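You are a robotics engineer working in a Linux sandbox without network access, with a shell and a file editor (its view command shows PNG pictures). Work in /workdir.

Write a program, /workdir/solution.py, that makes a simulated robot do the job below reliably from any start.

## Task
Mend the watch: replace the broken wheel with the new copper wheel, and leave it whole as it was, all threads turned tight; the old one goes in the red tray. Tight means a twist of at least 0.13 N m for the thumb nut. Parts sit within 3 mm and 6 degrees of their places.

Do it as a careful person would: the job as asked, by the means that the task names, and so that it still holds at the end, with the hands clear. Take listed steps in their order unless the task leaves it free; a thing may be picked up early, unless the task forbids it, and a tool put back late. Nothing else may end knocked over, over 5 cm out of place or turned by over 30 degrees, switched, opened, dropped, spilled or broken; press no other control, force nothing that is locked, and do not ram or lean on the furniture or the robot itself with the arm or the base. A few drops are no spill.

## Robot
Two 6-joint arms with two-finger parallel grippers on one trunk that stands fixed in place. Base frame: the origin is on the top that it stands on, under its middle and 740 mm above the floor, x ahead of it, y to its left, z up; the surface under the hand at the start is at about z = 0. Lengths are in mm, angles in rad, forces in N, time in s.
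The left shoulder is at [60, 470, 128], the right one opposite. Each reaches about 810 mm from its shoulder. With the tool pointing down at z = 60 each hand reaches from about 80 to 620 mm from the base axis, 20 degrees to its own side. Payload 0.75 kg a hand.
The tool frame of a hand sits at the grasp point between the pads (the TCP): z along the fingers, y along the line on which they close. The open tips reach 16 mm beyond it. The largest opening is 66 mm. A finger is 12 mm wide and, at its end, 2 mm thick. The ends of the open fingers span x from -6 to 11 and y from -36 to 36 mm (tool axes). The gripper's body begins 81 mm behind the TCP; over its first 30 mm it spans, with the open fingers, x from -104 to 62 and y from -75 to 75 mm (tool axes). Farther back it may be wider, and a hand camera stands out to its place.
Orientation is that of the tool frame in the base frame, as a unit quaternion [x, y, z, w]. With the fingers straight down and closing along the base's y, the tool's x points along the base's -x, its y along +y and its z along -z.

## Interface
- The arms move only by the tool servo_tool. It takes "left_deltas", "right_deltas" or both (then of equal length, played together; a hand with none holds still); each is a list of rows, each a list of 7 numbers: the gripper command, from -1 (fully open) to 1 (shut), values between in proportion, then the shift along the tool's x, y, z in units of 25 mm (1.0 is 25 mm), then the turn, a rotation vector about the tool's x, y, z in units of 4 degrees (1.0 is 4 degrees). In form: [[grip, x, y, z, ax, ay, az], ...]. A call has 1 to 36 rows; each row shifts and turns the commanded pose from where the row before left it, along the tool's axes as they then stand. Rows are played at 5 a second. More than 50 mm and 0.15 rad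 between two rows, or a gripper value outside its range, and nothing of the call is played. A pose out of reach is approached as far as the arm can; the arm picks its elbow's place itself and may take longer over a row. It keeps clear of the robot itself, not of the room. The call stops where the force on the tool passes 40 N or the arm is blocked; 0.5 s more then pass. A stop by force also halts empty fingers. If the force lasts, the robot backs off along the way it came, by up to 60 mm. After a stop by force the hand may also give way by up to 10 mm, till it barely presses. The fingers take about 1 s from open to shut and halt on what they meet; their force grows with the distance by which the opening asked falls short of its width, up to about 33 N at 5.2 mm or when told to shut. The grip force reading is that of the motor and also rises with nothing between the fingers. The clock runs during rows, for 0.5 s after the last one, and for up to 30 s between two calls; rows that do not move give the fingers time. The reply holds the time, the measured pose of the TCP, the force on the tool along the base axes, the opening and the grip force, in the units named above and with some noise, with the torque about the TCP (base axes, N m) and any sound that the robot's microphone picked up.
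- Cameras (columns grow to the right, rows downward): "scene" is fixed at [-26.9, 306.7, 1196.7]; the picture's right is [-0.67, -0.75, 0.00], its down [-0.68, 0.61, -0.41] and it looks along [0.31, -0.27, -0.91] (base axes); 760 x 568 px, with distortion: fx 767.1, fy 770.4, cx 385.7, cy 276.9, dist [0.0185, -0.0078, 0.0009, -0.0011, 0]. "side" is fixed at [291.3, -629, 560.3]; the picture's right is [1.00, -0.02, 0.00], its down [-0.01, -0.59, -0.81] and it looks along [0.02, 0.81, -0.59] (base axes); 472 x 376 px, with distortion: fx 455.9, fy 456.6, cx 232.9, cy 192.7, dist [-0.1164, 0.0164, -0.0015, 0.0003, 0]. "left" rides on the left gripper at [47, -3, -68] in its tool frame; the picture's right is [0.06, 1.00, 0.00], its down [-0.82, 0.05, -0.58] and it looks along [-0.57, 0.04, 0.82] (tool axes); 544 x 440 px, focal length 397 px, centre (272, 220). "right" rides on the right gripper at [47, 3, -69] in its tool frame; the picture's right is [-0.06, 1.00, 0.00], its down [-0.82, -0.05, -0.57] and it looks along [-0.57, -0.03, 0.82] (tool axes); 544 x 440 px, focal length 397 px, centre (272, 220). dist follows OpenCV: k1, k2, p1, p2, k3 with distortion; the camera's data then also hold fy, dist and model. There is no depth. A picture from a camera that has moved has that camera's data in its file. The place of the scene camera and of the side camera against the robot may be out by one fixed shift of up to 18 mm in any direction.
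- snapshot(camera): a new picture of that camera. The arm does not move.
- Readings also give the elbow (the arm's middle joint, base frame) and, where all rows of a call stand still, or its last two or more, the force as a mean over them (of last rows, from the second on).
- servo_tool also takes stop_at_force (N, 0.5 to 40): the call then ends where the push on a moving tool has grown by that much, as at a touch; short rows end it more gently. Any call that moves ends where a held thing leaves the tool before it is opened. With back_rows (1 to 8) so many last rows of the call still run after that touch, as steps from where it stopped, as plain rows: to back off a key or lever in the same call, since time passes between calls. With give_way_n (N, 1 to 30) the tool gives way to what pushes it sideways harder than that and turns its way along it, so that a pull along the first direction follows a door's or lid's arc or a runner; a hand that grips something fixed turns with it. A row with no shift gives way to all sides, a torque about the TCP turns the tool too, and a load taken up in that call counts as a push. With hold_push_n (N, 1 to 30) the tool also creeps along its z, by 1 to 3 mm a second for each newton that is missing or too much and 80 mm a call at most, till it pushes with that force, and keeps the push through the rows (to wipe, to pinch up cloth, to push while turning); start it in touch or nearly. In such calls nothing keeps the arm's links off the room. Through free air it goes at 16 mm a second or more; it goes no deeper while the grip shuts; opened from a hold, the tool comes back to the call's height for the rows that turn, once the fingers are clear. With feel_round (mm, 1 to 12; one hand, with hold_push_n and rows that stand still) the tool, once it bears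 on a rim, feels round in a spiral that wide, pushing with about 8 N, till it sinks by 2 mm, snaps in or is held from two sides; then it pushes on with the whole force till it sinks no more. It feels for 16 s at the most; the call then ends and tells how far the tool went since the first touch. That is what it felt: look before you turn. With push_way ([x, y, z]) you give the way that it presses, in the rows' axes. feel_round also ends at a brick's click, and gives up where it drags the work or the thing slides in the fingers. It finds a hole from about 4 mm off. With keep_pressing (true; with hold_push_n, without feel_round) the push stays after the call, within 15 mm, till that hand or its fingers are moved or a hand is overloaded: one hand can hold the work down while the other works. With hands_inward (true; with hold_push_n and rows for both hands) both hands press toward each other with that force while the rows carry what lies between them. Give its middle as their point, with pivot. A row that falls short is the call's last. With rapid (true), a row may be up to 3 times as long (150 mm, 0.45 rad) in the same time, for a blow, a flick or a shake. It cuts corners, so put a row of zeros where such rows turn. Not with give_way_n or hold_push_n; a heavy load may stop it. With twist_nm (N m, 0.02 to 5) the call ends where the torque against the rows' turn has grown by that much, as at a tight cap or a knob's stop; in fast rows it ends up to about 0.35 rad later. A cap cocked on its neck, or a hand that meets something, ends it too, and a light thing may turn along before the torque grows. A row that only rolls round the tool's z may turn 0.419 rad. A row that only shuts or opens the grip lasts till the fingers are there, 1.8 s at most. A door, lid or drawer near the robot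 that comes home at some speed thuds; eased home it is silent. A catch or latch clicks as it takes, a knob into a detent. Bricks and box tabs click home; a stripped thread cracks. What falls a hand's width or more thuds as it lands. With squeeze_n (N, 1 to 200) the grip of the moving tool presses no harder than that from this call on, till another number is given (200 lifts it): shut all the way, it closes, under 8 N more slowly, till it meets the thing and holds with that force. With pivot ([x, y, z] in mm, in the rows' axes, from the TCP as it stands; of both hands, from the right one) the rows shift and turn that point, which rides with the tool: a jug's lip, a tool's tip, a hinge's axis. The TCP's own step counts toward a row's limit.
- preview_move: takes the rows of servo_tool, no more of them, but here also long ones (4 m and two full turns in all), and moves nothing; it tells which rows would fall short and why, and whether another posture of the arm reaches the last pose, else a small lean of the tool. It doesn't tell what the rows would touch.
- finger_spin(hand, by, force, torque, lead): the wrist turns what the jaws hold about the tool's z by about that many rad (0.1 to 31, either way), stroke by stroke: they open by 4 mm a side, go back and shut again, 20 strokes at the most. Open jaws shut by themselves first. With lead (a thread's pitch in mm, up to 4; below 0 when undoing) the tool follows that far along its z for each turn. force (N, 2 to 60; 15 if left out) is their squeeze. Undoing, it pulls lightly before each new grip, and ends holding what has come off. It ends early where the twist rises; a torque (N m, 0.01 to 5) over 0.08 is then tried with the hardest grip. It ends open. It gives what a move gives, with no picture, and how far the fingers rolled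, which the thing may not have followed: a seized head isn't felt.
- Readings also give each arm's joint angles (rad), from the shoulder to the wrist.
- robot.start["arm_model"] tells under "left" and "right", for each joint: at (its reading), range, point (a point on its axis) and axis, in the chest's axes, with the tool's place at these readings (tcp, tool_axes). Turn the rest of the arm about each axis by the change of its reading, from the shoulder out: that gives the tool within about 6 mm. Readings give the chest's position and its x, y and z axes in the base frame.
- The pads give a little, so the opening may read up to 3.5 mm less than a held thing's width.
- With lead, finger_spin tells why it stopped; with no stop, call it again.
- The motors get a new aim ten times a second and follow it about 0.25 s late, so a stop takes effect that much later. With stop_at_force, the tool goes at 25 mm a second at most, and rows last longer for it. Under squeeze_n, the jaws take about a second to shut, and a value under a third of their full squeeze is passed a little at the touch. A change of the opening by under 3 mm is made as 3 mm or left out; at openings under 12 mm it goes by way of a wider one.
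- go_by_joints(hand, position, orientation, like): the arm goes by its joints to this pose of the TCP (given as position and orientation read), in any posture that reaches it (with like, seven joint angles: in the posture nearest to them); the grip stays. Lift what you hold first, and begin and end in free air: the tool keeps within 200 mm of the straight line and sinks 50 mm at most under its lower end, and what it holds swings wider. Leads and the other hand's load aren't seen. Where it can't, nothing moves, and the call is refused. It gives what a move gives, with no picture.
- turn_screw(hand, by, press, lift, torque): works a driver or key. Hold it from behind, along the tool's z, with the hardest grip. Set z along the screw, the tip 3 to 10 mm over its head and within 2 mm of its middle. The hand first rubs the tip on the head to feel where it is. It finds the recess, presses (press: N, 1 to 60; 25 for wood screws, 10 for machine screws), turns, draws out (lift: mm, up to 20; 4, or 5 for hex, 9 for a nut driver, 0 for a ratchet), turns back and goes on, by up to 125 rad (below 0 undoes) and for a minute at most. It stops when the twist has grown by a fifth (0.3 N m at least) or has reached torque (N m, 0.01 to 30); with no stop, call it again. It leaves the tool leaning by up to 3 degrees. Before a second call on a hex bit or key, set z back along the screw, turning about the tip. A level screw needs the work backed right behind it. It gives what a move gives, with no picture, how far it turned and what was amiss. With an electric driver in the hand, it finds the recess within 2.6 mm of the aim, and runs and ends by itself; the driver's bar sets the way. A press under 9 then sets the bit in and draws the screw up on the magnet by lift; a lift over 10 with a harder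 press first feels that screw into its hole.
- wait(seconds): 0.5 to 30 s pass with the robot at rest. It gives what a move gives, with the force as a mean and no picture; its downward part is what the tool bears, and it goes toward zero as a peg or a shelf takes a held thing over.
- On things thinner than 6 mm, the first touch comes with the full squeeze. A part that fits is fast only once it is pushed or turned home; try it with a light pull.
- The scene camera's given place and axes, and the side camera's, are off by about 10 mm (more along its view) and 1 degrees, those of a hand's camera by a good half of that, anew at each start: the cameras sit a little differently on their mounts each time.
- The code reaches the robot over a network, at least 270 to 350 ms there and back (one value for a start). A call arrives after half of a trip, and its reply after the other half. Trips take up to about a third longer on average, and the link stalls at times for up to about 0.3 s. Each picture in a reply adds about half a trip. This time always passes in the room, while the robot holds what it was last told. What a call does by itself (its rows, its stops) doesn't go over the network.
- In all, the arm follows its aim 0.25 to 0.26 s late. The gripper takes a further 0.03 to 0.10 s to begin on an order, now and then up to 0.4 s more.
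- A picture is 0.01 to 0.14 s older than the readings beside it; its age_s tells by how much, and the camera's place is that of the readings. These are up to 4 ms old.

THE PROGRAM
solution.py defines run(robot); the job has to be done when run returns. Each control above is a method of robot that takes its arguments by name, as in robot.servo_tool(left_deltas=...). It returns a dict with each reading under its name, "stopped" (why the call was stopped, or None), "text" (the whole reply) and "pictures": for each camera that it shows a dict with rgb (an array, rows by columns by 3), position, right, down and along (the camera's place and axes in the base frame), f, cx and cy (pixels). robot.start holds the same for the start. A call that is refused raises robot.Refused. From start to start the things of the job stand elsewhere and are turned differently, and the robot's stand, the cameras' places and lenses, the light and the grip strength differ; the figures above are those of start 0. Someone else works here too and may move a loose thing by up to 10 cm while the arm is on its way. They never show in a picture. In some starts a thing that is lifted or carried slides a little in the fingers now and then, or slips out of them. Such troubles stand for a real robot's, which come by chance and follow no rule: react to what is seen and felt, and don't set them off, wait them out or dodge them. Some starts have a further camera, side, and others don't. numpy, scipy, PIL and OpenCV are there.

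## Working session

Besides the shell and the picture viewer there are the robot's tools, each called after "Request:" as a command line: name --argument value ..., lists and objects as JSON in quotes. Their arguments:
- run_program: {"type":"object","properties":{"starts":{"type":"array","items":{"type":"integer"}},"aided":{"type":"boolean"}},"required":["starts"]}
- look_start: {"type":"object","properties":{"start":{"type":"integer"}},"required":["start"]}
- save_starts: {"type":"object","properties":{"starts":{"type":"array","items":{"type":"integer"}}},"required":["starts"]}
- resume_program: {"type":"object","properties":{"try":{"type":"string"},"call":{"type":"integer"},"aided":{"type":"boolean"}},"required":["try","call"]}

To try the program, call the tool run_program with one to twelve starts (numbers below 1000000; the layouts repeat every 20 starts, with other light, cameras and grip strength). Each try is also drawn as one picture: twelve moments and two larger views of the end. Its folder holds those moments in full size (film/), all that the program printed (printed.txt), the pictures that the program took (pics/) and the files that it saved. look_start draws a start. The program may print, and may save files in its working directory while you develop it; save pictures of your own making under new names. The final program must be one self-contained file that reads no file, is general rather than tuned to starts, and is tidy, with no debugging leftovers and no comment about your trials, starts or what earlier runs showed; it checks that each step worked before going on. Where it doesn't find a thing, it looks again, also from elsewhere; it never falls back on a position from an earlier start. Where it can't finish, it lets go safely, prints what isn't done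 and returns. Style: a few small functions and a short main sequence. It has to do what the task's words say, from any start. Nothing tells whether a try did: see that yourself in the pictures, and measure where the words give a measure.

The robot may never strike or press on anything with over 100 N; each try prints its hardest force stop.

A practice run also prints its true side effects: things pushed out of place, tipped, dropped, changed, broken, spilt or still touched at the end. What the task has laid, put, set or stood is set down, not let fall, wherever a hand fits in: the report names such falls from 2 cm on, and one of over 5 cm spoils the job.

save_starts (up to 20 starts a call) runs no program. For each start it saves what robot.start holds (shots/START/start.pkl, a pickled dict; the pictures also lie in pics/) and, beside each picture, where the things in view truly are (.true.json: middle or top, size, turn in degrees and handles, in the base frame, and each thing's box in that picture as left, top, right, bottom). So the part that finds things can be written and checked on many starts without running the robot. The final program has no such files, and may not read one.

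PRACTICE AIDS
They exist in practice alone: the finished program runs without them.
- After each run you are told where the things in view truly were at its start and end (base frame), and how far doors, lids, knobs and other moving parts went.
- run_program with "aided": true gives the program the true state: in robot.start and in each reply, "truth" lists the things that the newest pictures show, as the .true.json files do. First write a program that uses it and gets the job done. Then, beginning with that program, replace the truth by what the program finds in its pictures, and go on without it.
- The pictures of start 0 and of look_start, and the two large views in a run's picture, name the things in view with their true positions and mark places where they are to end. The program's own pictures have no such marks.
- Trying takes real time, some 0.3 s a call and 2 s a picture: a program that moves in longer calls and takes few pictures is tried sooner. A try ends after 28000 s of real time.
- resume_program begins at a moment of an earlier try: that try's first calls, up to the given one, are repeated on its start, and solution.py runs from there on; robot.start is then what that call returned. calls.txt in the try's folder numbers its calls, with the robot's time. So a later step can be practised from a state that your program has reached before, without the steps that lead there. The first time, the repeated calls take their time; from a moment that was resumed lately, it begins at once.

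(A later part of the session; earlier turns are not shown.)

```bash
cd /workdir; cat src/f_bench.py src/g_job.py
```

```text
# ---------------------------------------------------------------- looking

HIGH = 98   # fingertips at this height carry a part clear over the watch
LOW = 50    # and at this one over all else
CELL = 4
NEARBY = sorted((pose((x, y, 0)) for x in range(-6, 7, 3) for y in range(-6, 7, 3)), key=lambda start: norm(start[:2, 3]))


class Bench:
    """The arms and what they know: where the watch and the parts are, and where the table is bare."""

    def __init__(self, robot):
        self.robot = robot
        self.arms = [Arm(robot, "left"), Arm(robot, "right")]
        self.scene_frame = np.eye(4)
        self.stack = watch_parts()
        self.cap, self.minute, self.hour, *self.nuts, self.dial = self.stack
        self.old, self.new = wheel("broken wheel", -RED), wheel("copper wheel", RED)
        self.tray = Part("red tray", staged(tray_shape(), 24, 12, 6, 3), [(0, 36, RED), (66, 74, -RED)], 64, 20, 180)
        self.things = [*self.stack, self.old, self.new, self.tray]
        for part in self.things:
            part.pose = upright((0, 0, 0)) if part.seat is None else part.seat
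        self.post_turn = 0.0
        self.cells, self.bare, self.booked = None, False, {}

    def use(self, arm):
        """Send the arms other than this one home."""
        for other in self.arms:
            home = other.base @ other.home
            if other is not arm and norm(gap(other.tool, home)[:3]) > 40:
                other.rise(HIGH)
                other.go(home, 40)
        return arm

    def arm_for(self, point, wanted=None):
        if wanted and wanted.reach(point) < REACH + 15:
            return wanted
        arm = min(self.arms, key=lambda arm: arm.reach(point))
        if arm.reach(point) > REACH + 30:
            raise Trouble("a part lies out of reach")
        return arm

    def overviews(self):
        """Views of the table: by the fixed camera with the arms out of its way, and then by the hands."""
        self.use(None)
        picture = self.robot.snapshot(camera="scene")["pictures"]["scene"]
        yield View(picture, self.scene_frame @ camera_of(picture))
        for x, y in ((170, 270), (170, 70), (330, 270)):
            for arm in self.arms:
                self.use(arm).travel(arm.base @ pointing_down((x, y * np.sign(arm.pivots[0, 1]), 190), 0), HIGH)
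                yield arm.look()

    def find_watch(self):
        """Find the watch from afar and make its frame the one to work in."""
        for view in self.overviews():
            for centre in spots(view, WATCH_RINGS, np.array([330, 0, 40.0]), 300):
                red = np.log(view.sample(view.project(centre + polar(72, np.arange(360)))[None]))[0] @ RED
                guess = upright(centre - 40 * UP, gaussian_filter1d(red, 3, mode="wrap").argmax())
                found = fit(view, dial_stages(40)[2:], guess, spread(4, 4, 1, 0.01, 0.01, 0.06))
                if found.share > 0.4:
                    self.scene_frame = inv(upright(found.pose[:3, 3] * [1, 1, 0], heading(found.pose)))
                    for arm in self.arms:
                        arm.base = self.scene_frame
                    return
        raise Trouble("the watch is not to be seen")

    def calibrate(self, arm):
        """Look at the dial from three sides."""
        towards = np.degrees(np.arctan2(*-arm.shoulder[1::-1]))
        for turn, back, height in ((0, 70, 130), (-70, 50, 110), (70, 50, 110), (0, 0, 110)):
            self.use(arm).travel(pointing_down(polar(-back, towards + turn, height), towards + turn), height)
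            view = arm.look()
            starts = [None] + [upright(centre - 40 * UP, twist) for centre in spots(view, WATCH_RINGS, 40 * UP, 70, 1)
                               for twist in (0, -8, 8)]
            if not arm.sight(view, dial_stages(40), 0.7, starts + NEARBY):
                raise Trouble(f"the {arm.side} camera does not find the dial")

    def landmarks(self, arm):
        """The edges of the watch that are in sight, and the share of them that has to be found."""
        if self.dial.at(self.dial.seat, 2):
            return dial_stages(40)[1:], 0.7
        wheel = moved(CENTRE_WHEEL, upright((0, 0, 0), self.post_turn))
        return staged(wheel if arm.load is self.dial else wheel + CASE, 10, 5, 3, 2), 0.5

    def observe(self, arm):
        """A view by the arm's camera. It measures the load and, over the watch, corrects the arm."""
        view = arm.look()
        if arm.load:
            self.gauge(arm, view)
        if norm(arm.tips[:2]) < 95:
            arm.doubt = arm.doubt + spread([0] * 6, 1, 1, 0, 0, 0, 0.01, [0] * 3)
            if not arm.sight(view, *self.landmarks(arm), NEARBY):
                raise Trouble("the watch is not where it was")
        return view

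    def survey(self, view):
        """Note which cells of the table are bare in this view."""
        self.cells, colours, seen = view.from_above(np.zeros(3), 520, CELL)
        watch = (abs(self.cells[..., :2]).max(-1) < 118) | (norm(self.cells - [135, 0, 0], axis=-1) < 45)
        seen &= norm(self.cells - view.camera[:3, 3], axis=-1) < 1.7 * view.camera[2, 3]
        sample = seen & ~watch & (norm(self.cells, axis=-1) < 330)
        if sample.any():
            tint = colours - np.median(colours[sample], axis=0)
            plain = (abs(tint @ WARM) < 0.13) & (abs(tint @ RED) < 0.13) & (tint @ BRIGHT > -0.6)
            plain &= abs((tint - cv2.blur(tint, (3, 3))) @ BRIGHT) < 0.1
            self.bare = np.where(seen, plain, self.bare) & ~watch

    def room_for(self, part, arms):
        """The cells where these arms can stand a part, with room for the fingers."""
        room = max(part.radius + 14, 36)
        free = distance_transform_edt(self.bare) * CELL > room
        others = [(thing.pose[:3, 3], thing.radius) for thing in self.things if thing is not part and thing.pose[2, 3] < 8]
        others += [(spot, thing.radius) for thing, spot in self.booked.items() if thing is not part]
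        for centre, radius in others:
            free &= norm((self.cells - centre)[..., :2], axis=-1) > room + radius
        for arm in arms:
            free &= (arm.reach(self.cells) > 260) & (arm.reach(self.cells) < REACH - 10)
            free &= (place(inv(arm.base), self.cells)[..., 0] > 105) & (self.cells[..., 0] < 50)
        return free

    def book(self, part, arms, near):
        """Book the free spot nearest to a point for a part. Tells whether there is one."""
        cells = self.cells[self.room_for(part, arms)]
        if len(cells):
            self.booked[part] = cells[norm(cells - near, axis=1).argmin()]
        return len(cells) > 0

    def others(self, part):
        return [thing for thing in self.things if thing is not part and thing.stages is not part.stages
                and thing.name == part.name]

    def guesses(self, part, half):
        """Poses at which the overviews show something like a part."""
        last, middle = part.pose, part.height / 2 * UP
        for view in self.overviews():
            for spot in spots(view, part.rings, last[:3, 3] * [1, 1, 0] + middle, half, 3):
                guess = upright(spot - middle, heading(last))
                if abs(spot[:2]).max() > 105 and not any(thing.at(guess, 15) for thing in self.things if thing is not part):
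                    yield guess

    def grip_for(self, arm, part):
        """The pose of the tool that grips a part where it is."""
        if part.period == 360:
            yaw = part.facing + heading(part.pose) - heading(part.seat)
        else:
            yaw = part.facing if norm(part.pose[:2, 3]) < 90 else heading(arm.base)
        tips = place(part.pose, part.handle) + polar(2.5, yaw)
        beyond = wrap(arm.joints_for(pointing_down(tips, yaw))[5], 2 * np.pi)
        return pointing_down(tips, yaw - np.degrees(beyond - np.clip(beyond, -ROLL, ROLL)))

    def hover(self, arm, part, height):
        """Bring the hand this high over the place where a part is thought to be, and look."""
        if not arm.load:
            arm.width = part.width + 15 if 0 < part.width < 30 else OPEN
        self.use(arm).travel(raised(self.grip_for(arm, part), height) @ pose((height / 3 - 9, 0, 0)), HIGH)
        return self.observe(arm)

    def close_in(self, part, wanted):
        """Look for a part where it is thought to be. Gives the arm that hangs over it if it is there."""
        seated = part.seat is not None and part.at(part.seat, 0.1)
        arm = self.arm_for(place(part.pose, part.handle), wanted)
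        for height in [80] if part is self.tray else [part.depth + 22] if seated else [75, 28]:
            there = find(self.hover(arm, part, height), part, self.others(part), 3 if seated else 60)
            if seated:
                part.pose = part.seat = upright(part.seat[:3, 3], heading(part.pose))
            elif not there:
                return None
        return arm

    def locate(self, part, wanted=None):
        """Find a part, also if it was moved or has fallen. Gives the arm that then hangs over it."""
        last = part.pose
        for guess in chain([last], self.guesses(part, 200)):
            part.pose = guess
            arm = self.close_in(part, wanted)
            if arm:
                return arm
            part.pose = last
        raise Trouble(f"the {part.name} is not to be seen")

    def gauge(self, arm, view):
        """Measure how the load sits in the fingers, and leave it out of the view."""
        part, axes = arm.load, np.kron(np.eye(2), arm.tool[:3, :3])
        doubt = spread(3, 3, 3, 0.03, 0.03, 0.05) if part is self.dial else spread(2, 0.4, 1.2, 0.01, 0.02, 0.06)
        guess = arm.tool @ arm.held
        found = best((fit(view, part.stages, guess, axes @ doubt @ axes.T, raised(guess, -slide)) for slide in (0, 3, 6)), 0.7)
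        if found.share > 0.45:
            arm.held = inv(arm.tool) @ found.pose
        if part is not self.dial:
            edges = place(arm.tool @ arm.held, np.concatenate([curve.points for curve in part.stages[0][0]]))
            view.hide(np.r_[edges, edges - edges[:, 2:] * UP + (arm.tool @ arm.held)[2, 3] * UP])


# ---------------------------------------------------------------- handling

STROKE = ROLL / np.pi   # mm that a nut travels in one sweep of the wrist
THREAD = 6
TIGHT = 0.19


class Job(Bench):
    """The steps of the work. Each checks itself, raises Trouble if it failed, and can then be tried again."""

    def prepare(self):
        """Learn the arms, find the things, and book a place on the table for each part."""
        for arm in self.arms:
            arm.anchor()
        self.use(None)
        for arm in self.arms:
            arm.find_mount()
        self.find_watch()
        self.survey(next(self.overviews()))
        for thing in (self.tray, self.new):
            thing.pose = upright((0, 0, 0))
            thing.pose = next(self.guesses(thing, 480), None)
            if thing.pose is None:
                raise Trouble(f"the {thing.name} is not to be seen")
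        for arm in self.arms:
            self.calibrate(arm)
        views = self.overviews()
        for part in (self.old, self.dial, self.minute, self.hour, self.cap, *self.nuts):
            arms = self.arms if part is self.old else [self.arm_for(place(part.seat, part.handle))]
            while not self.book(part, arms, part.seat[:3, 3]):
                view = next(views, None)
                if view is None:
                    raise Trouble(f"there is no room on the table for the {part.name}")
                self.survey(view)

    # -- holding

    def grasp(self, arm, part):
        tool = self.grip_for(arm, part)
        arm.settle(raised(tool, part.height + 2), 1.8, 4)
        arm.settle(tool, 1.2, 1.3)
        arm.set_fingers(0)
        self.hold(arm, part)

    def hold(self, arm, part):
        """Check that the shut fingers have the part, which they have drawn to their middle."""
        if abs(arm.opening - part.width) > 2.5:
            raise Trouble(f"the fingers missed the {part.name}")
        held = inv(arm.tool) @ part.pose
        arm.load, arm.held = part, pose((0, -place(held, part.handle)[1], 0)) @ held

    def release(self, arm):
        """Stop pushing, open the fingers, and draw them off the part."""
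        part, arm.load = arm.load, None
        part.pose = arm.tool @ arm.held
        arm.play([arm.forward(arm.joints - arm.sag)] * 2)
        arm.set_fingers(part.width + (22 if part is self.dial else 14))
        arm.glide(raised(arm.tool, 22))

    def lift(self, arm, height):
        """Draw the part straight up. Tells whether it came."""
        goal = raised(arm.tool, height)
        arm.glide(goal, free=False)
        return arm.tool[2, 3] > goal[2, 3] - min(4, height / 2)

    def take(self, part, wanted=None):
        """Take a part off the watch, or up from wherever it lies. Gives the arm that holds it."""
        arm = self.locate(part, wanted)
        mounted = part.seat is not None and norm(gap(part.pose, part.seat)[:2]) < 3
        self.grasp(arm, part)
        if mounted and part in self.nuts:
            self.unscrew(arm, part)
        free = part.seat[2, 3] + part.depth if mounted else part.pose[2, 3] + 4
        if not self.lift(arm, max(8, free + 5 - (arm.tool @ arm.held)[2, 3])):
            raise Trouble(f"the {part.name} does not come free")
        part.pose = raised(part.pose, 100)
        return arm

    def carry(self, arm, tool):
        """Carry the load to a pose, as low as the things on the way allow."""
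        way = np.linspace((arm.tool @ arm.held)[:2, 3], (tool @ arm.held)[:2, 3], 30)
        arm.travel(tool, HIGH if norm(way, axis=1).min() < 115 + arm.load.radius else LOW)

    def tool_over(self, arm, point):
        tool = pointing_down((0, 0, 0), heading(arm.base))
        return pose(point - (tool @ arm.held)[:3, 3]) @ tool

    def set_down(self, arm, point):
        """Stand the load on a point, by touch."""
        tool = self.tool_over(arm, point)
        self.carry(arm, raised(tool, 24))
        self.observe(arm)
        tool = self.tool_over(arm, point)
        arm.glide(raised(tool, 7))
        for depth in (-4, -9, -14):
            arm.glide(raised(tool, depth), free=False)
            height = arm.tool[2, 3] - tool[2, 3]
            if height > 7:
                self.lift(arm, 20)
                raise Trouble(f"something is in the way of the {arm.load.name}")
            if height > depth + 2.5:
                break
        self.release(arm)

    def park(self, arm, arms=None):
        """Stand the load on its booked spot, or on a new one if that is out of reach."""
        part, arms = arm.load, arms or [arm]
        spot = self.booked.get(part)
        if spot is None or any(each.reach(spot) > REACH for each in arms):
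            if not self.book(part, arms, arm.tips):
                raise Trouble(f"there is no room on the table for the {part.name}")
        self.set_down(arm, self.booked[part])

    def fetch(self, part, arm):
        """Get a part into this arm's fingers, by way of the table if only the other arm reaches it."""
        first = self.take(part, arm)
        if first is not arm:
            self.park(first, self.arms)
            if self.take(part, arm) is not arm:
                raise Trouble(f"the {part.name} lies out of the {arm.side} arm's reach")

    # -- nuts

    def regrip(self, arm, nut, roll):
        """Open the fingers, roll the wrist back, and centre it on the nut."""
        arm.load = None
        arm.roll(roll, 33)
        miss = place(nut.pose, nut.handle) - arm.tips
        arm.play([pose(0.7 * miss @ arm.base[:3, :3]) @ arm.command])

    def stroke(self, arm, nut, way, **options):
        """Turn a nut by one sweep of the wrist, up (1) or down (-1). Tells whether it turned to the end."""
        self.regrip(arm, nut, -way * ROLL)
        ending = way < 0 and nut.at(nut.seat, 0.9)
        done = arm.roll(way * ROLL, 0, 0.2 if ending else 0.41, way * STROKE * (not ending), **options)
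        height = nut.pose[2, 3] - nut.seat[2, 3] + way * (ROLL + way * arm.joints[5]) / (2 * np.pi)
        nut.pose = raised(nut.seat, np.clip(height, 0, THREAD))
        self.hold(arm, nut)
        return done

    def unscrew(self, arm, nut):
        """Undo a nut till it follows a light pull."""
        for _ in range(12):
            self.stroke(arm, nut, 1)
            if nut.at(raised(nut.seat, THREAD), 0.1):
                gripping = arm.tool
                if self.lift(arm, 5):
                    return
                arm.glide(gripping, free=False)
        raise Trouble("a thumb nut does not come off")

    def tighten(self, nut):
        """Run a nut down till it bears, then twist it tight slowly."""
        arm = self.locate(nut)
        self.grasp(arm, nut)
        for _ in range(12):
            if not self.stroke(arm, nut, -1, twist_nm=0.1):
                arm.play([arm.forward(arm.joints - arm.sag)])
                self.regrip(arm, nut, 0.0)
                arm.set_fingers(0)
                self.hold(arm, nut)
                if not arm.roll(-0.9, 0, 0.03, twist_nm=TIGHT):
                    break
        else:
            raise Trouble("a thumb nut does not get tight")
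        self.release(arm)
        self.check(arm, nut, nut.seat)

    # -- building up

    def rehearse(self, arm, part):
        """Look at the open case from where a part will be put in, and see how the centre wheel is turned."""
        last, part.pose = part.pose, part.seat
        tool, part.pose = self.grip_for(arm, part), last
        self.use(arm).width = OPEN
        for height in (70, 40):
            arm.travel(raised(tool, height), HIGH)
            view = arm.look()
            if not arm.sight(view, staged(CASE, 14, 8, 4, 2), 0.5, NEARBY):
                raise Trouble("the open case is not to be seen")
            found = best(fit(view, staged(CENTRE_WHEEL, 6, 3, 2), upright((0, 0, 0), self.post_turn + turn),
                             spread(0.5, 0.5, 0.5, 0.005, 0.005, 0.1)) for turn in (0, -7.5, 7.5, -15, 15))
            if found.share > 0.5:
                self.post_turn = heading(found.pose)

    def aim(self, arm, goal):
        """The pose of the tool that brings the load to a goal, or to one that looks the same."""
        part = arm.load
        if part.period < 360:
            goal = part.turned(goal, heading(pointing_down((0, 0, 0), part.facing) @ arm.held))
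        return goal @ inv(arm.held)

    def lower(self, arm, tool, depth):
        """Push the load gently over its post and home. Tells whether it went."""
        snaps = arm.load is self.cap
        for beyond in (-4, -8, -12, -16, -20, -24) if snaps else (depth - 6, -4, -8)[int(depth < 8):]:
            arm.glide(raised(tool, beyond), free=False)
            height = arm.tool[2, 3] - tool[2, 3]
            if "click" in (arm.reply.get("heard") or "") if snaps else height < 2 and beyond < 0:
                return True
            if height > depth - (0.5 if snaps else 2.5):
                return False
        return False

    def insert(self, arm, goal):
        """Measure the load and the watch from just above, and lower the load to its goal."""
        part = arm.load
        depth = part.seat[2, 3] + part.depth - goal[2, 3]
        self.carry(arm, raised(self.aim(arm, goal), depth + 14))
        arm.glide(raised(self.aim(arm, goal), depth + 5))
        for _ in range(5):
            self.observe(arm)
            tool = self.aim(arm, goal)
            arm.settle(raised(tool, depth + 4), 0.5, 2.2, 100 * (part is self.dial))
            if self.lower(arm, tool, depth):
                return
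            arm.glide(raised(tool, depth + 5), free=False)
        raise Trouble(f"the {part.name} does not go on")

    def check(self, arm, part, goal):
        """See that a part that was let go sits at its goal."""
        part.pose = goal = part.turned(goal, heading(part.pose))
        view = arm.look() if part is self.dial else self.hover(arm, part, 24)
        found = fit(view, part.stages, goal, spread(0.6, 0.6, 3, 0.015, 0.015, 0.08))
        miss = gap(goal, found.pose)
        part.pose = found.pose
        if found.share < 0.35 or norm(miss[:3]) > 2 or (part.period == 360 and abs(miss[5]) > 0.07):
            raise Trouble(f"the {part.name} does not sit in its place")

    # -- steps

    def take_off(self, part):
        self.park(self.take(part))

    def discard(self, part):
        arm = self.locate(self.tray)
        self.fetch(part, arm)
        self.set_down(arm, self.tray.pose[:3, 3] + 4 * UP)
        self.booked[self.new] = self.booked.pop(part)

    def put_on(self, part):
        arm, goal = self.arm_for(place(part.seat, part.handle)), part.seat
        if part in (self.new, self.dial):
            self.rehearse(arm, part)
        if part is self.new:
            goal = goal @ upright((0, 0, 0), -1.2 * self.post_turn)
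        if part in self.nuts:
            goal = raised(goal, THREAD)
        self.fetch(part, arm)
        self.observe(arm)
        if part in (self.hour, self.minute):
            self.insert(arm, upright((0, 0, 0), self.post_turn) @ goal)
            if abs(self.post_turn) > 2:
                arm.glide(arm.tool @ arm.held @ upright((0, 0, 0), -self.post_turn) @ inv(arm.held), free=False)
                self.post_turn = 0.0
        else:
            self.insert(arm, goal)
        self.release(arm)
        self.check(arm, part, goal)

    def let_go(self):
        """After trouble: stand down what a hand holds, and bring the fingers clear."""
        for arm in self.arms:
            if arm.load and (arm.tool @ arm.held)[2, 3] < arm.load.seat[2, 3] + arm.load.depth - 2 and norm(arm.tips[:2]) < 90:
                self.release(arm)
            elif arm.load:
                self.park(arm)
            elif arm.tips[2] < HIGH - 8:
                arm.set_fingers(max(33, arm.opening + 14))
                arm.glide(raised(arm.tool, 20))
            arm.rise(HIGH)


def attempt(job, step, *parts):
    """Do a step, starting it afresh after trouble."""
    for tries_left in (3, 2, 1, 0):
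        try:
            return step(*parts)
        except Trouble as trouble:
            print(f"{trouble}; trying again" if tries_left else trouble)
            job.let_go()
            if not tries_left:
                raise


def run(robot):
    job = Job(robot)
    steps = [(job.prepare,), *((job.take_off, part) for part in job.stack), (job.discard, job.old), (job.put_on, job.new),
             (job.put_on, job.dial), *((step, nut) for nut in job.nuts for step in (job.put_on, job.tighten)),
             (job.put_on, job.hour), (job.put_on, job.minute), (job.put_on, job.cap)]
    try:
        while steps:
            attempt(job, *steps[0])
            del steps[0]
    except (Trouble, robot.Refused):
        print("Not done:", "; ".join(" ".join([step.__name__.replace("_", " "), *(part.name for part in parts)])
                                     for step, *parts in steps))
    job.use(None)
```

```bash
cd /workdir; cat dev/harness.py dev/mk.py dev/ed.py dev/tr.sh dev/lib.py dev/sheet.py
```

```text
# ================= development only =================
import pickle, sys, traceback, base64, zlib, time as _time
np.set_printoptions(linewidth=250, suppress=True, precision=1)
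LOG, STATE, CALL0, BLOB, DEPTH, JOB, FITS = [], {}, 0, None, [0], [None], []
STOP_AFTER = None
OUT = open('out.txt', 'w')
def say(*a): print('  ' * DEPTH[0] + ' '.join(str(x) for x in a), file=OUT, flush=True)
def pp(f): return '%s h%.1f l%.1f' % (f[:3, 3], heading(f), np.degrees(np.arccos(np.clip(f[2, 2], -1, 1))))
def extra(r):
    std = ('time', 'left_', 'right_', 'chest', 'left joints', 'right joints', 'truth')
    return ' | '.join(l for l in r['text'].split('\n') if l and not l.startswith(std))[:260]
class Spy:
    def __init__(s, robot):
        s.robot = robot; s.start = robot.start; s.Refused = robot.Refused
    def __getattr__(s, name):
        def call(**kw):
            f = sys._getframe(1); st = []
            while f and len(st) < 30:
                if f.f_code.co_name not in ('traced', 'play', 'call', '<genexpr>', 'look', 'new_look'): st.append(f.f_code.co_name)
                f = f.f_back
            try: r = getattr(s.robot, name)(**kw)
            except s.Refused as e:
                say('REFUSED', name, e); raise
            k = dict(r); k['pictures'] = {c: {**p, 'rgb': cv2.imencode('.png', p['rgb'], [cv2.IMWRITE_PNG_COMPRESSION, 1])[1].tobytes()} for c, p in r.get('pictures', {}).items()}
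            LOG.append(dict(name=name, kw=kw, r=k, tag='<'.join(st[:3]), stack=st))
            if name == 'snapshot': say('#%d' % (len(LOG) - 1), 'PIC', kw['camera'], '<'.join(st[:3]))
            return r
        return call
_note = Arm.note
def note(a, r):
    _note(a, r)
    if LOG and r is not a.robot.start and hasattr(a, 'command'):
        s = a.side; t = a.tool; e = LOG[-1]; e['est'] = t; e['side'] = s
        say('#%d' % (len(LOG) - 1), s[0], 't%.0f' % r['time'], '<'.join(e['stack'][:2]), a.tips, 'y%.0f' % wrap(heading(t) + 180), 'l%.1f' % np.degrees(np.arccos(min(1, -t[2, 2]))),
            'c', gap(a.reading, a.command)[:3].round(0), 'F', np.round(r[s + '_contact_force']), 'Tz', r[s + '_wrist_torque'][2], 'o', a.opening, extra(r))
Arm.note = note
NAMES = {'cap': 'centre cap', 'minute hand': 'long minute hand', 'hour hand': 'short hour hand', 'dial': 'dial ring'}
def truths():
    for e in LOG[::-1]:
        if e['r'].get('truth'): return e['r']['truth']
    return []
WATCH = [None]
def true_pose(part):
    for t in truths():
        if t['name'] == 'watch case':
            WATCH[0] = upright(np.array(t['centre']) * [1, 1, 0] - polar(40, t['yaw'] + 90), t['yaw'] + 90)
    if WATCH[0] is None: return ''
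    out = []
    for t in truths():
        if t['name'] == NAMES.get(part.name, part.name):
            off = {'minute hand': 25, 'hour hand': 18}.get(part.name, 0)
            c = np.array(t['centre']) - polar(off, t['yaw'] + 90); c[2] = t['foot_top_z'][0]
            f = inv(WATCH[0]) @ upright(c, t['yaw'] + 90 * (part.name != 'red tray'))
            out.append((norm(gap(f, part.pose)[:3]), 'TRUE %s h%.0f tilt%d' % (f[:3, 3], heading(f), t['tilt'])))
    return min(out)[1] if out else ''
_look = Arm.look
def new_look(self):
    v = _look(self); LOG[-1].update(camera=v.camera.copy(), tool=self.tool, opening=self.opening, joints=self.joints, mount=self.mount, held=self.held if self.load else None); v.entry = LOG[-1]; return v
Arm.look = new_look
_fit = fit
def fit(*a, **k):
    r = _fit(*a, **k); FITS.append(r); return r
def fits():
    b = best(FITS) if FITS else None
    return 'fits %d best %.2f/%d' % (len(FITS), b.share, b.count) if b else ''
_sight = Arm.sight
def sight(a, view, *x, **k):
    del FITS[:]; t0 = a.tool; ok = _sight(a, view, *x, **k); g = gap(t0 @ pose(TIP * UP), a.tool @ pose(TIP * UP))
    say('sight', ok, fits(), 'moved', g[:3], np.degrees(g[3:])); view.entry['seen'] = view.camera.copy(); return ok
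Arm.sight = sight
_find = find
def find(view, part, *x, **k):
    del FITS[:]; ok = _find(view, part, *x, **k); say('find', part.name, ok, fits(), pp(part.pose), true_pose(part))
    if hasattr(view, 'entry'): view.entry.setdefault('finds', []).append((part.name, part.pose.copy(), ok))
    return ok
def trace(cls, name, after=None):
    inner = getattr(cls, name)
    def traced(self, *a, **k):
        show = [x.name if isinstance(x, Part) else x.side if isinstance(x, Arm) else np.round(x, 1) if isinstance(x, (float, int)) or (isinstance(x, np.ndarray) and x.ndim == 1) else '' for x in a]
        say('>', name, *show); DEPTH[0] += 1; del FITS[:]
        try:
            r = inner(self, *a, **k)
            if after: say('=', name, r if isinstance(r, (bool, np.bool_)) else '', after(self, *a))
            return r
        except Trouble as t:
            if not getattr(t, 'told', 0): say('!! TROUBLE', t); t.told = 1
            raise
        finally: DEPTH[0] -= 1
    traced.__name__ = name
    setattr(cls, name, traced)
for _n, _a in dict(prepare=lambda j: {p.name: s for p, s in j.booked.items()}, calibrate=None, take_off=None, discard=None, put_on=None, tighten=None, locate=None, grasp=None, take=None,
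                   unscrew=None, set_down=None, insert=None, lower=lambda *a: '', rehearse=lambda j, *a: j.post_turn, let_go=None, release=None, press=None,
                   gauge=lambda j, arm, *a: '%s held %s at %s' % (fits(), gap(pose(TIP * UP, np.diag([-1.0, 1, -1])), arm.held) * [1, 1, 1, 57.3, 57.3, 57.3], pp(arm.tool @ arm.held)),
                   check=lambda j, arm, part, *a: '%s %s %s' % (fits(), pp(part.pose), true_pose(part))).items():
    if hasattr(Job, _n): trace(Job, _n, _a)
def dump(job):
    ix = lambda p: None if p is None else job.things.index(p)
    plain = lambda o, skip: {k: v for k, v in o.__dict__.items() if k not in skip and isinstance(v, (np.ndarray, float, int, bool, str, tuple, type(None), np.bool_))}
    return pickle.dumps(dict(job=plain(job, ('cells',)), booked={ix(p): s for p, s in job.booked.items()}, things=[plain(p, ()) for p in job.things],
                             arms=[(plain(a, ('load',)), ix(a.load)) for a in job.arms], start=START0, done=DONE[0]))
def restore(job, d):
    job.__dict__.update(d['job']); job.booked = {job.things[i]: s for i, s in d['booked'].items()}
    ticks = np.arange(-520, 520 + CELL / 2, CELL); job.cells = np.stack(np.broadcast_arrays(ticks[:, None], ticks[None], 0.0), -1)
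    for p, s in zip(job.things, d['things']): p.__dict__.update({k: v for k, v in s.items() if k in KEEP})
    for a, (s, load) in zip(job.arms, d['arms']):
        a.__dict__.update(s); a.load = None if load is None else job.things[load]; _note(a, job.robot.start)
KEEP = ('pose', 'seat', 'handle')
DONE, SKIP, START0 = [0], 0, None
class Halt(BaseException): pass
_attempt = attempt
def attempt(job, step, *parts):
    if DONE[0] == 0 and BLOB: restore(job, BLOB)
    if DONE[0] >= SKIP:
        if STOP_AFTER is not None and DONE[0] > STOP_AFTER: raise Halt
        STATE[CALL0 + len(LOG)] = dump(job); say('=== STEP', DONE[0], step.__name__, *(p.name for p in parts), 'at call', CALL0 + len(LOG), 'cpu %.0f' % _time.process_time())
        _attempt(job, step, *parts)
    DONE[0] += 1
_run = run
def run(robot):
    global START0, BLOB, SKIP
    robot = Spy(robot)
    if BLOB:
        BLOB = pickle.loads(zlib.decompress(base64.b64decode(BLOB))); SKIP = BLOB['done']
        robot.start = {**BLOB['start'], **{k: v for k, v in robot.start.items() if k != 'pictures'}}
    START0 = {'arm_model': robot.start['arm_model'], 'pictures': {c: {k: v for k, v in p.items() if k != 'rgb'} for c, p in robot.start['pictures'].items()}}
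    try: _run(robot)
    except Halt: pass
    except Exception:
        traceback.print_exc(file=OUT); OUT.flush(); print(traceback.format_exc()[-700:])
    finally: pickle.dump(dict(start=robot.start, log=LOG, state=STATE), open('log.pkl', 'wb'))
"""mk.py [clean] [from=RUN:STEP] [stop=N] [extra=file]"""
import sys,pickle,zlib,base64,glob
a=dict((x.split('=')+[''])[:2] for x in sys.argv[1:])
src=''.join(open(f).read() for f in sorted(glob.glob('/workdir/src/[a-z]_*.py')))
if 'clean' not in a:
    src+=open('/workdir/dev/harness.py').read()
    if 'from' in a:
        run,step=a['from'].split(':')
        d=pickle.load(open(f'/workdir/runs/{run}/log.pkl','rb'))
        k=[k for k,v in d['state'].items() if pickle.loads(v)['done']==int(step)][0]
        print('resume at call',k)
        src+='BLOB=%r\nCALL0=%d\n'%(base64.b64encode(zlib.compress(d['state'][k])).decode(),k)
    if 'stop' in a: src+='STOP_AFTER=%s\n'%a['stop']
    if 'extra' in a: src+=open('/workdir/dev/'+a['extra']).read()
compile(src,'s','exec')
open('/workdir/solution.py','w').write(src)
print(len(src.split('\n')),'lines')
def sub(p,*pairs):
    p='/workdir/src/'+p; s=open(p).read()
    for a,b in zip(pairs[::2],pairs[1::2]):
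        assert s.count(a)==1,(p,a,s.count(a))
        s=s.replace(a,b)
    open(p,'w').write(s)
#!/bin/bash
# tr.sh RUNDIR PATTERN BEFORE [AFTER] [MAX]
grep -m ${5:-1} -B $3 -A ${4:-0} -- "$2" runs/$1/out.txt | sed 's/  */ /g; s/\[ /[/g; s/; the commanded pose is now the measured one//; s/stopped in row/STOP/; s/ (\(left\|right\) hand)//' | cut -c1-170
import glob,pickle,sys,os
for _f in sorted(glob.glob('/workdir/src/[a-z]_*.py')): exec(compile(open(_f).read(),_f,'exec'))
np.set_printoptions(linewidth=220, suppress=True, precision=2)
DEG=np.array([1,1,1,57.3,57.3,57.3])
_L={}
def load(run):
    if run not in _L: _L[run]=pickle.load(open(f'/workdir/runs/{run}/log.pkl','rb'))
    return _L[run]
def picture(run,i):
    e=load(run)['log'][i]; p=dict(next(iter(e['r']['pictures'].values()))); p['rgb']=cv2.imdecode(np.frombuffer(p['rgb'],np.uint8),1); return p
def view(run,i,seen=True):
    e=load(run)['log'][i]; p=picture(run,i)
    v=View(p,e['camera'] if 'camera' in e else camera_of(p)); v.e=e; v.rgb=p['rgb']
    if 'tool' in e:
        v.tool=e['tool']
        for s in (1,-1): v.hide(place(e['tool'],finger_hull(e['opening'],s)))
        if seen and e.get('seen') is not None: v.tool=e['seen']@inv(e['camera'])@e['tool']; v.camera=e['seen']
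    return v
def rect(v,c,z,r,size=600,gain=1.3,grid=5):
    u=(np.arange(size)-size/2+.5)*2*r/size
    P=np.stack([c[0]-u[:,None]+0*u[None],c[1]-u[None]+0*u[:,None],np.full((size,size),z)],-1)
    px=v.project(P).astype(np.float32)
    im=cv2.remap(v.rgb,px[...,0],px[...,1],cv2.INTER_CUBIC)
    im=(255*(im/255.)**(1/gain)).astype(np.uint8)
    if grid:
        for x in np.arange(-int(r/grid)*grid,r+.1,grid):
            for y in np.arange(-int(r/grid)*grid,r+.1,grid):
                cv2.circle(im,(int(size/2+x*size/2/r),int(size/2+y*size/2/r)),2 if x==0 and y==0 else 1,(0,255,255),-1)
    return im
def overlay(v,frame,curves,scale=2,box=None,gain=1.3,text=''):
    im=(255*(v.rgb/255.)**(1/gain)).astype(np.uint8)
    x0,y0=0,0
    if box is not None:
        if np.isscalar(box): box=[*v.project(frame[:3,3]+5*UP),box]
        x0,y0=int(box[0]-box[2]),int(box[1]-box[2]); M=np.array([[1.,0,-x0],[0,1,-y0]]); im=cv2.warpAffine(im,M,(2*box[2],2*box[2]))
    im=cv2.resize(im,None,fx=scale,fy=scale,interpolation=cv2.INTER_CUBIC)
    for c in curves:
        pts,finds,nor,ok=find_edges(v,frame,c,1.5)
        if not len(pts): continue
        px=v.project(place(frame,pts))
        good=ok&(abs(((finds-px)*nor).sum(1))<1)
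        for p,g in zip(px,good): cv2.circle(im,tuple(((p-[x0,y0]+.5)*scale*16-8).astype(int).tolist()),16,(0,255,0) if g else (255,0,255),-1,cv2.LINE_AA,4)
    if text: cv2.putText(im,text,(4,im.shape[0]-8),0,0.5,(0,255,255),1,cv2.LINE_AA)
    return im
def save(ims,cols=3,name='v/c.png'):
    h=max(i.shape[0] for i in ims); w=max(i.shape[1] for i in ims); rows=(len(ims)+cols-1)//cols
    W=np.zeros((rows*h,cols*w,3),np.uint8)
    for k,im in enumerate(ims): W[k//cols*h:k//cols*h+im.shape[0],k%cols*w:k%cols*w+im.shape[1]]=im
    cv2.imwrite('/workdir/'+name,W[...,::-1])
def calibrate(make,p0,items,steps=3,reach=2,sig=None):
    """items: (view, guess, doubt). make(params)->curves"""
    p=np.array(p0,float); sig=np.ones(len(p)) if sig is None else np.array(sig,float); poses=[g for _,g,_ in items]
    for it in range(steps):
        n=len(p); H=np.zeros((n+6*len(items),)*2); g=np.zeros(len(H)); H[:n,:n]=np.diag(1/sig**2); g[:n]=(p-p0)/sig**2; info=[]
        for k,(v,G,D) in enumerate(items):
            f=fit(v,staged(make(p),*((12,6,3,reach) if it==0 else (3,reach))),G,D,poses[k]); poses[k]=F=f.pose; info.append((f.share,f.count))
            eye=place(inv(F),v.camera[:3,3]); base=make(p)
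            def pts(q):
                out=[]
                for c,b in zip(make(q),base):
                    facing=((eye-b.points)*b.across).sum(1)>0; P0=b.points-b.wall*facing[:,None]*UP
                    out.append((c.points-c.wall*facing[:,None]*UP)[v.sees(v.project(place(F,P0)))])
                return np.concatenate(out)
            _,fi,no,ok=map(np.concatenate,zip(*(find_edges(v,F,c,reach) for c in base)))
            ms=lambda q,s:((v.project(place(nudged(F,s),pts(q)))-fi)*no).sum(1)
            m=ms(p,np.zeros(6)); J=np.array([ms(p+1e-4*a,np.zeros(6))-m for a in np.eye(n)]+[ms(p,1e-4*a)-m for a in np.eye(6)]).T/1e-4
            w=ok/(1+(m/.6)**2); ix=np.r_[:n,n+6*k:n+6*k+6]
            H[np.ix_(ix,ix)]+=J.T@(J*w[:,None]); g[ix]+=J.T@(w*m)
            H[np.ix_(ix[n:],ix[n:])]+=inv(D); g[ix[n:]]+=inv(D)@gap(G,F)
        d=-np.linalg.solve(H,g); p=p+d[:n]; poses=[nudged(F,d[n+6*k:n+6*k+6]) for k,F in enumerate(poses)]
    print('params',p,'+-',np.sqrt(np.diag(inv(H))[:n]))
    print('shares',np.array(info)[:,0])
    return p,poses
import pickle,sys,numpy as np,cv2
def pics(run):
    d=pickle.load(open(f'{run}/log.pkl','rb'))
    out=[]
    for i,e in enumerate(d['log']):
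        for c,p in e['r'].get('pictures',{}).items():
            im=p['rgb']
            if isinstance(im,bytes): im=cv2.imdecode(np.frombuffer(im,np.uint8),1)
            out.append((i,e.get('tag',''),c,im))
    return out
def sheet(items,name,cols=3,scale=1.0):
    w,h=int(544*scale),int(440*scale)
    rows=(len(items)+cols-1)//cols
    W=np.zeros((rows*h,cols*w,3),np.uint8)
    for k,(i,tag,c,im) in enumerate(items):
        im=cv2.resize(im,(w,h),interpolation=cv2.INTER_AREA if scale<1 else cv2.INTER_CUBIC).copy()
        cv2.putText(im,f'{i} {tag}',(4,h-8),0,0.55,(0,255,0),1,cv2.LINE_AA)
        W[k//cols*h:k//cols*h+h,k%cols*w:k%cols*w+w]=im
    cv2.imwrite(name,W[...,::-1])
if __name__=='__main__':
    P=pics(sys.argv[1])
    print(' '.join(f'{i}:{t}' for i,t,c,_ in P)) if len(sys.argv)<3 else None
    if len(sys.argv)>2:
        sel=sys.argv[2]
        if ':' in sel:
            a,b=map(int,sel.split(':')); P=[p for p in P if a<=p[0]<=b]
        elif sel!='all':
            s=list(map(int,sel.split(','))); P=[p for p in P if p[0] in s]
        sheet(P,'v/s.png',int(sys.argv[3]) if len(sys.argv)>3 else 3,float(sys.argv[4]) if len(sys.argv)>4 else 1)
```

View /workdir/start0/pics/000_scene.png

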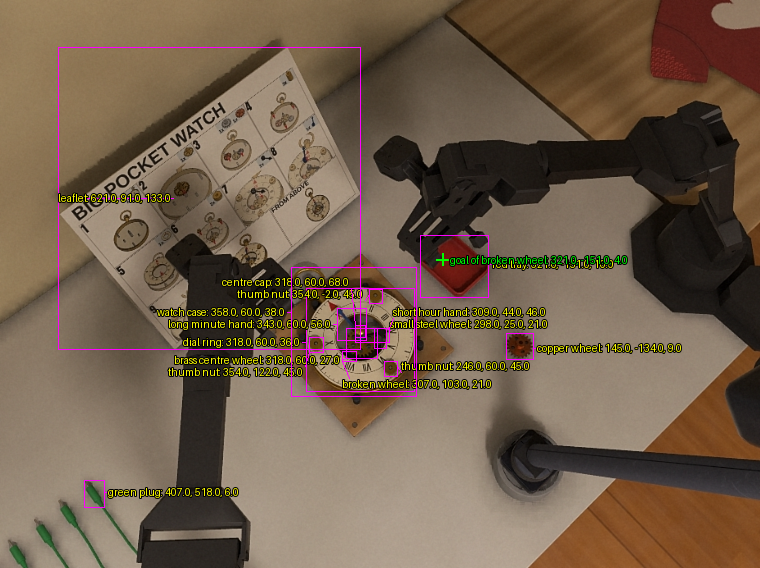

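```bash
cd /workdir; ls runs | tail -25; for r in runs/017*; do echo $r; grep -E '=== STEP' $r/out.txt | tail -1; grep -E 'TROUBLE|REFUSED' $r/out.txt | sed 's/^ *//' | uniq -c | cut -c1-120; done
```

```text
014_start1
014_start10
014_start12
014_start13
014_start15
014_start17
014_start2
014_start3
014_start4
014_start6
014_start8
014_start9
015_start1
015_start2
016_start0
017_start0
017_start1
017_start2
017_start3
017_start4
017_start5
017_start6
017_start7
017_start8
017_start9
runs/017_start0
=== STEP 12 tighten thumb nut at call 463 cpu 10
      2 !! TROUBLE the broken wheel does not come free
      1 !! TROUBLE the copper wheel slipped out of the fingers
      1 !! TROUBLE the thumb nut slipped out of the fingers
      1 !! TROUBLE the thumb nut is not to be seen
      1 !! TROUBLE the left arm was stopped: stopped in row 8 (left hand): the force on the tool passed its limit at 49 
      1 !! TROUBLE a part lies out of reach
runs/017_start1
=== STEP 13 put_on thumb nut at call 501 cpu 9
      1 !! TROUBLE the thumb nut does not come free
      1 !! TROUBLE the dial does not come free
      4 !! TROUBLE the thumb nut does not sit in its place
runs/017_start2
=== STEP 12 tighten thumb nut at call 500 cpu 9
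      1 !! TROUBLE the minute hand does not come free
      2 !! TROUBLE the thumb nut does not come free
      1 !! TROUBLE the dial does not come free
      1 !! TROUBLE the thumb nut slipped out of the fingers
      3 !! TROUBLE a part lies out of reach
runs/017_start3
=== STEP 7 take_off dial at call 198 cpu 4
      1 !! TROUBLE the dial does not come free
      3 !! TROUBLE the watch is not where it was
runs/017_start4
=== STEP 12 tighten thumb nut at call 480 cpu 9
      1 !! TROUBLE the minute hand does not come free
      1 !! TROUBLE the hour hand does not come free
      1 !! TROUBLE the dial does not come free
      1 !! TROUBLE the thumb nut slipped out of the fingers
      3 !! TROUBLE a part lies out of reach
runs/017_start5
=== STEP 0 prepare at call 0 cpu 0
      1 !! TROUBLE there is no room on the table for the thumb nut
      3 !! TROUBLE the watch is not to be seen
runs/017_start6
=== STEP 6 take_off thumb nut at call 206 cpu 5
      1 !! TROUBLE the cap does not come free
      1 !! TROUBLE the hour hand does not come free
      1 !! TROUBLE the fingers missed the thumb nut
      1 REFUSED servo_tool row 3 steps farther than a row can; nothing moved
runs/017_start7
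=== STEP 12 tighten thumb nut at call 560 cpu 12
      1 !! TROUBLE the thumb nut does not come free
      1 !! TROUBLE the dial does not come free
      1 !! TROUBLE the broken wheel does not come free
      1 !! TROUBLE the copper wheel does not go on
      1 !! TROUBLE the thumb nut slipped out of the fingers
      3 !! TROUBLE the thumb nut is not to be seen
runs/017_start8
=== STEP 6 take_off thumb nut at call 185 cpu 4
      1 !! TROUBLE the thumb nut does not come free
      1 !! TROUBLE the right arm was stopped: stopped in row 7 (right hand): the held thing left the tool; the commanded
      3 !! TROUBLE a part lies out of reach
runs/017_start9
=== STEP 7 take_off dial at call 245 cpu 5
      1 !! TROUBLE a thumb nut does not come off
      1 !! TROUBLE the dial does not come free
      3 !! TROUBLE the watch is not where it was
```

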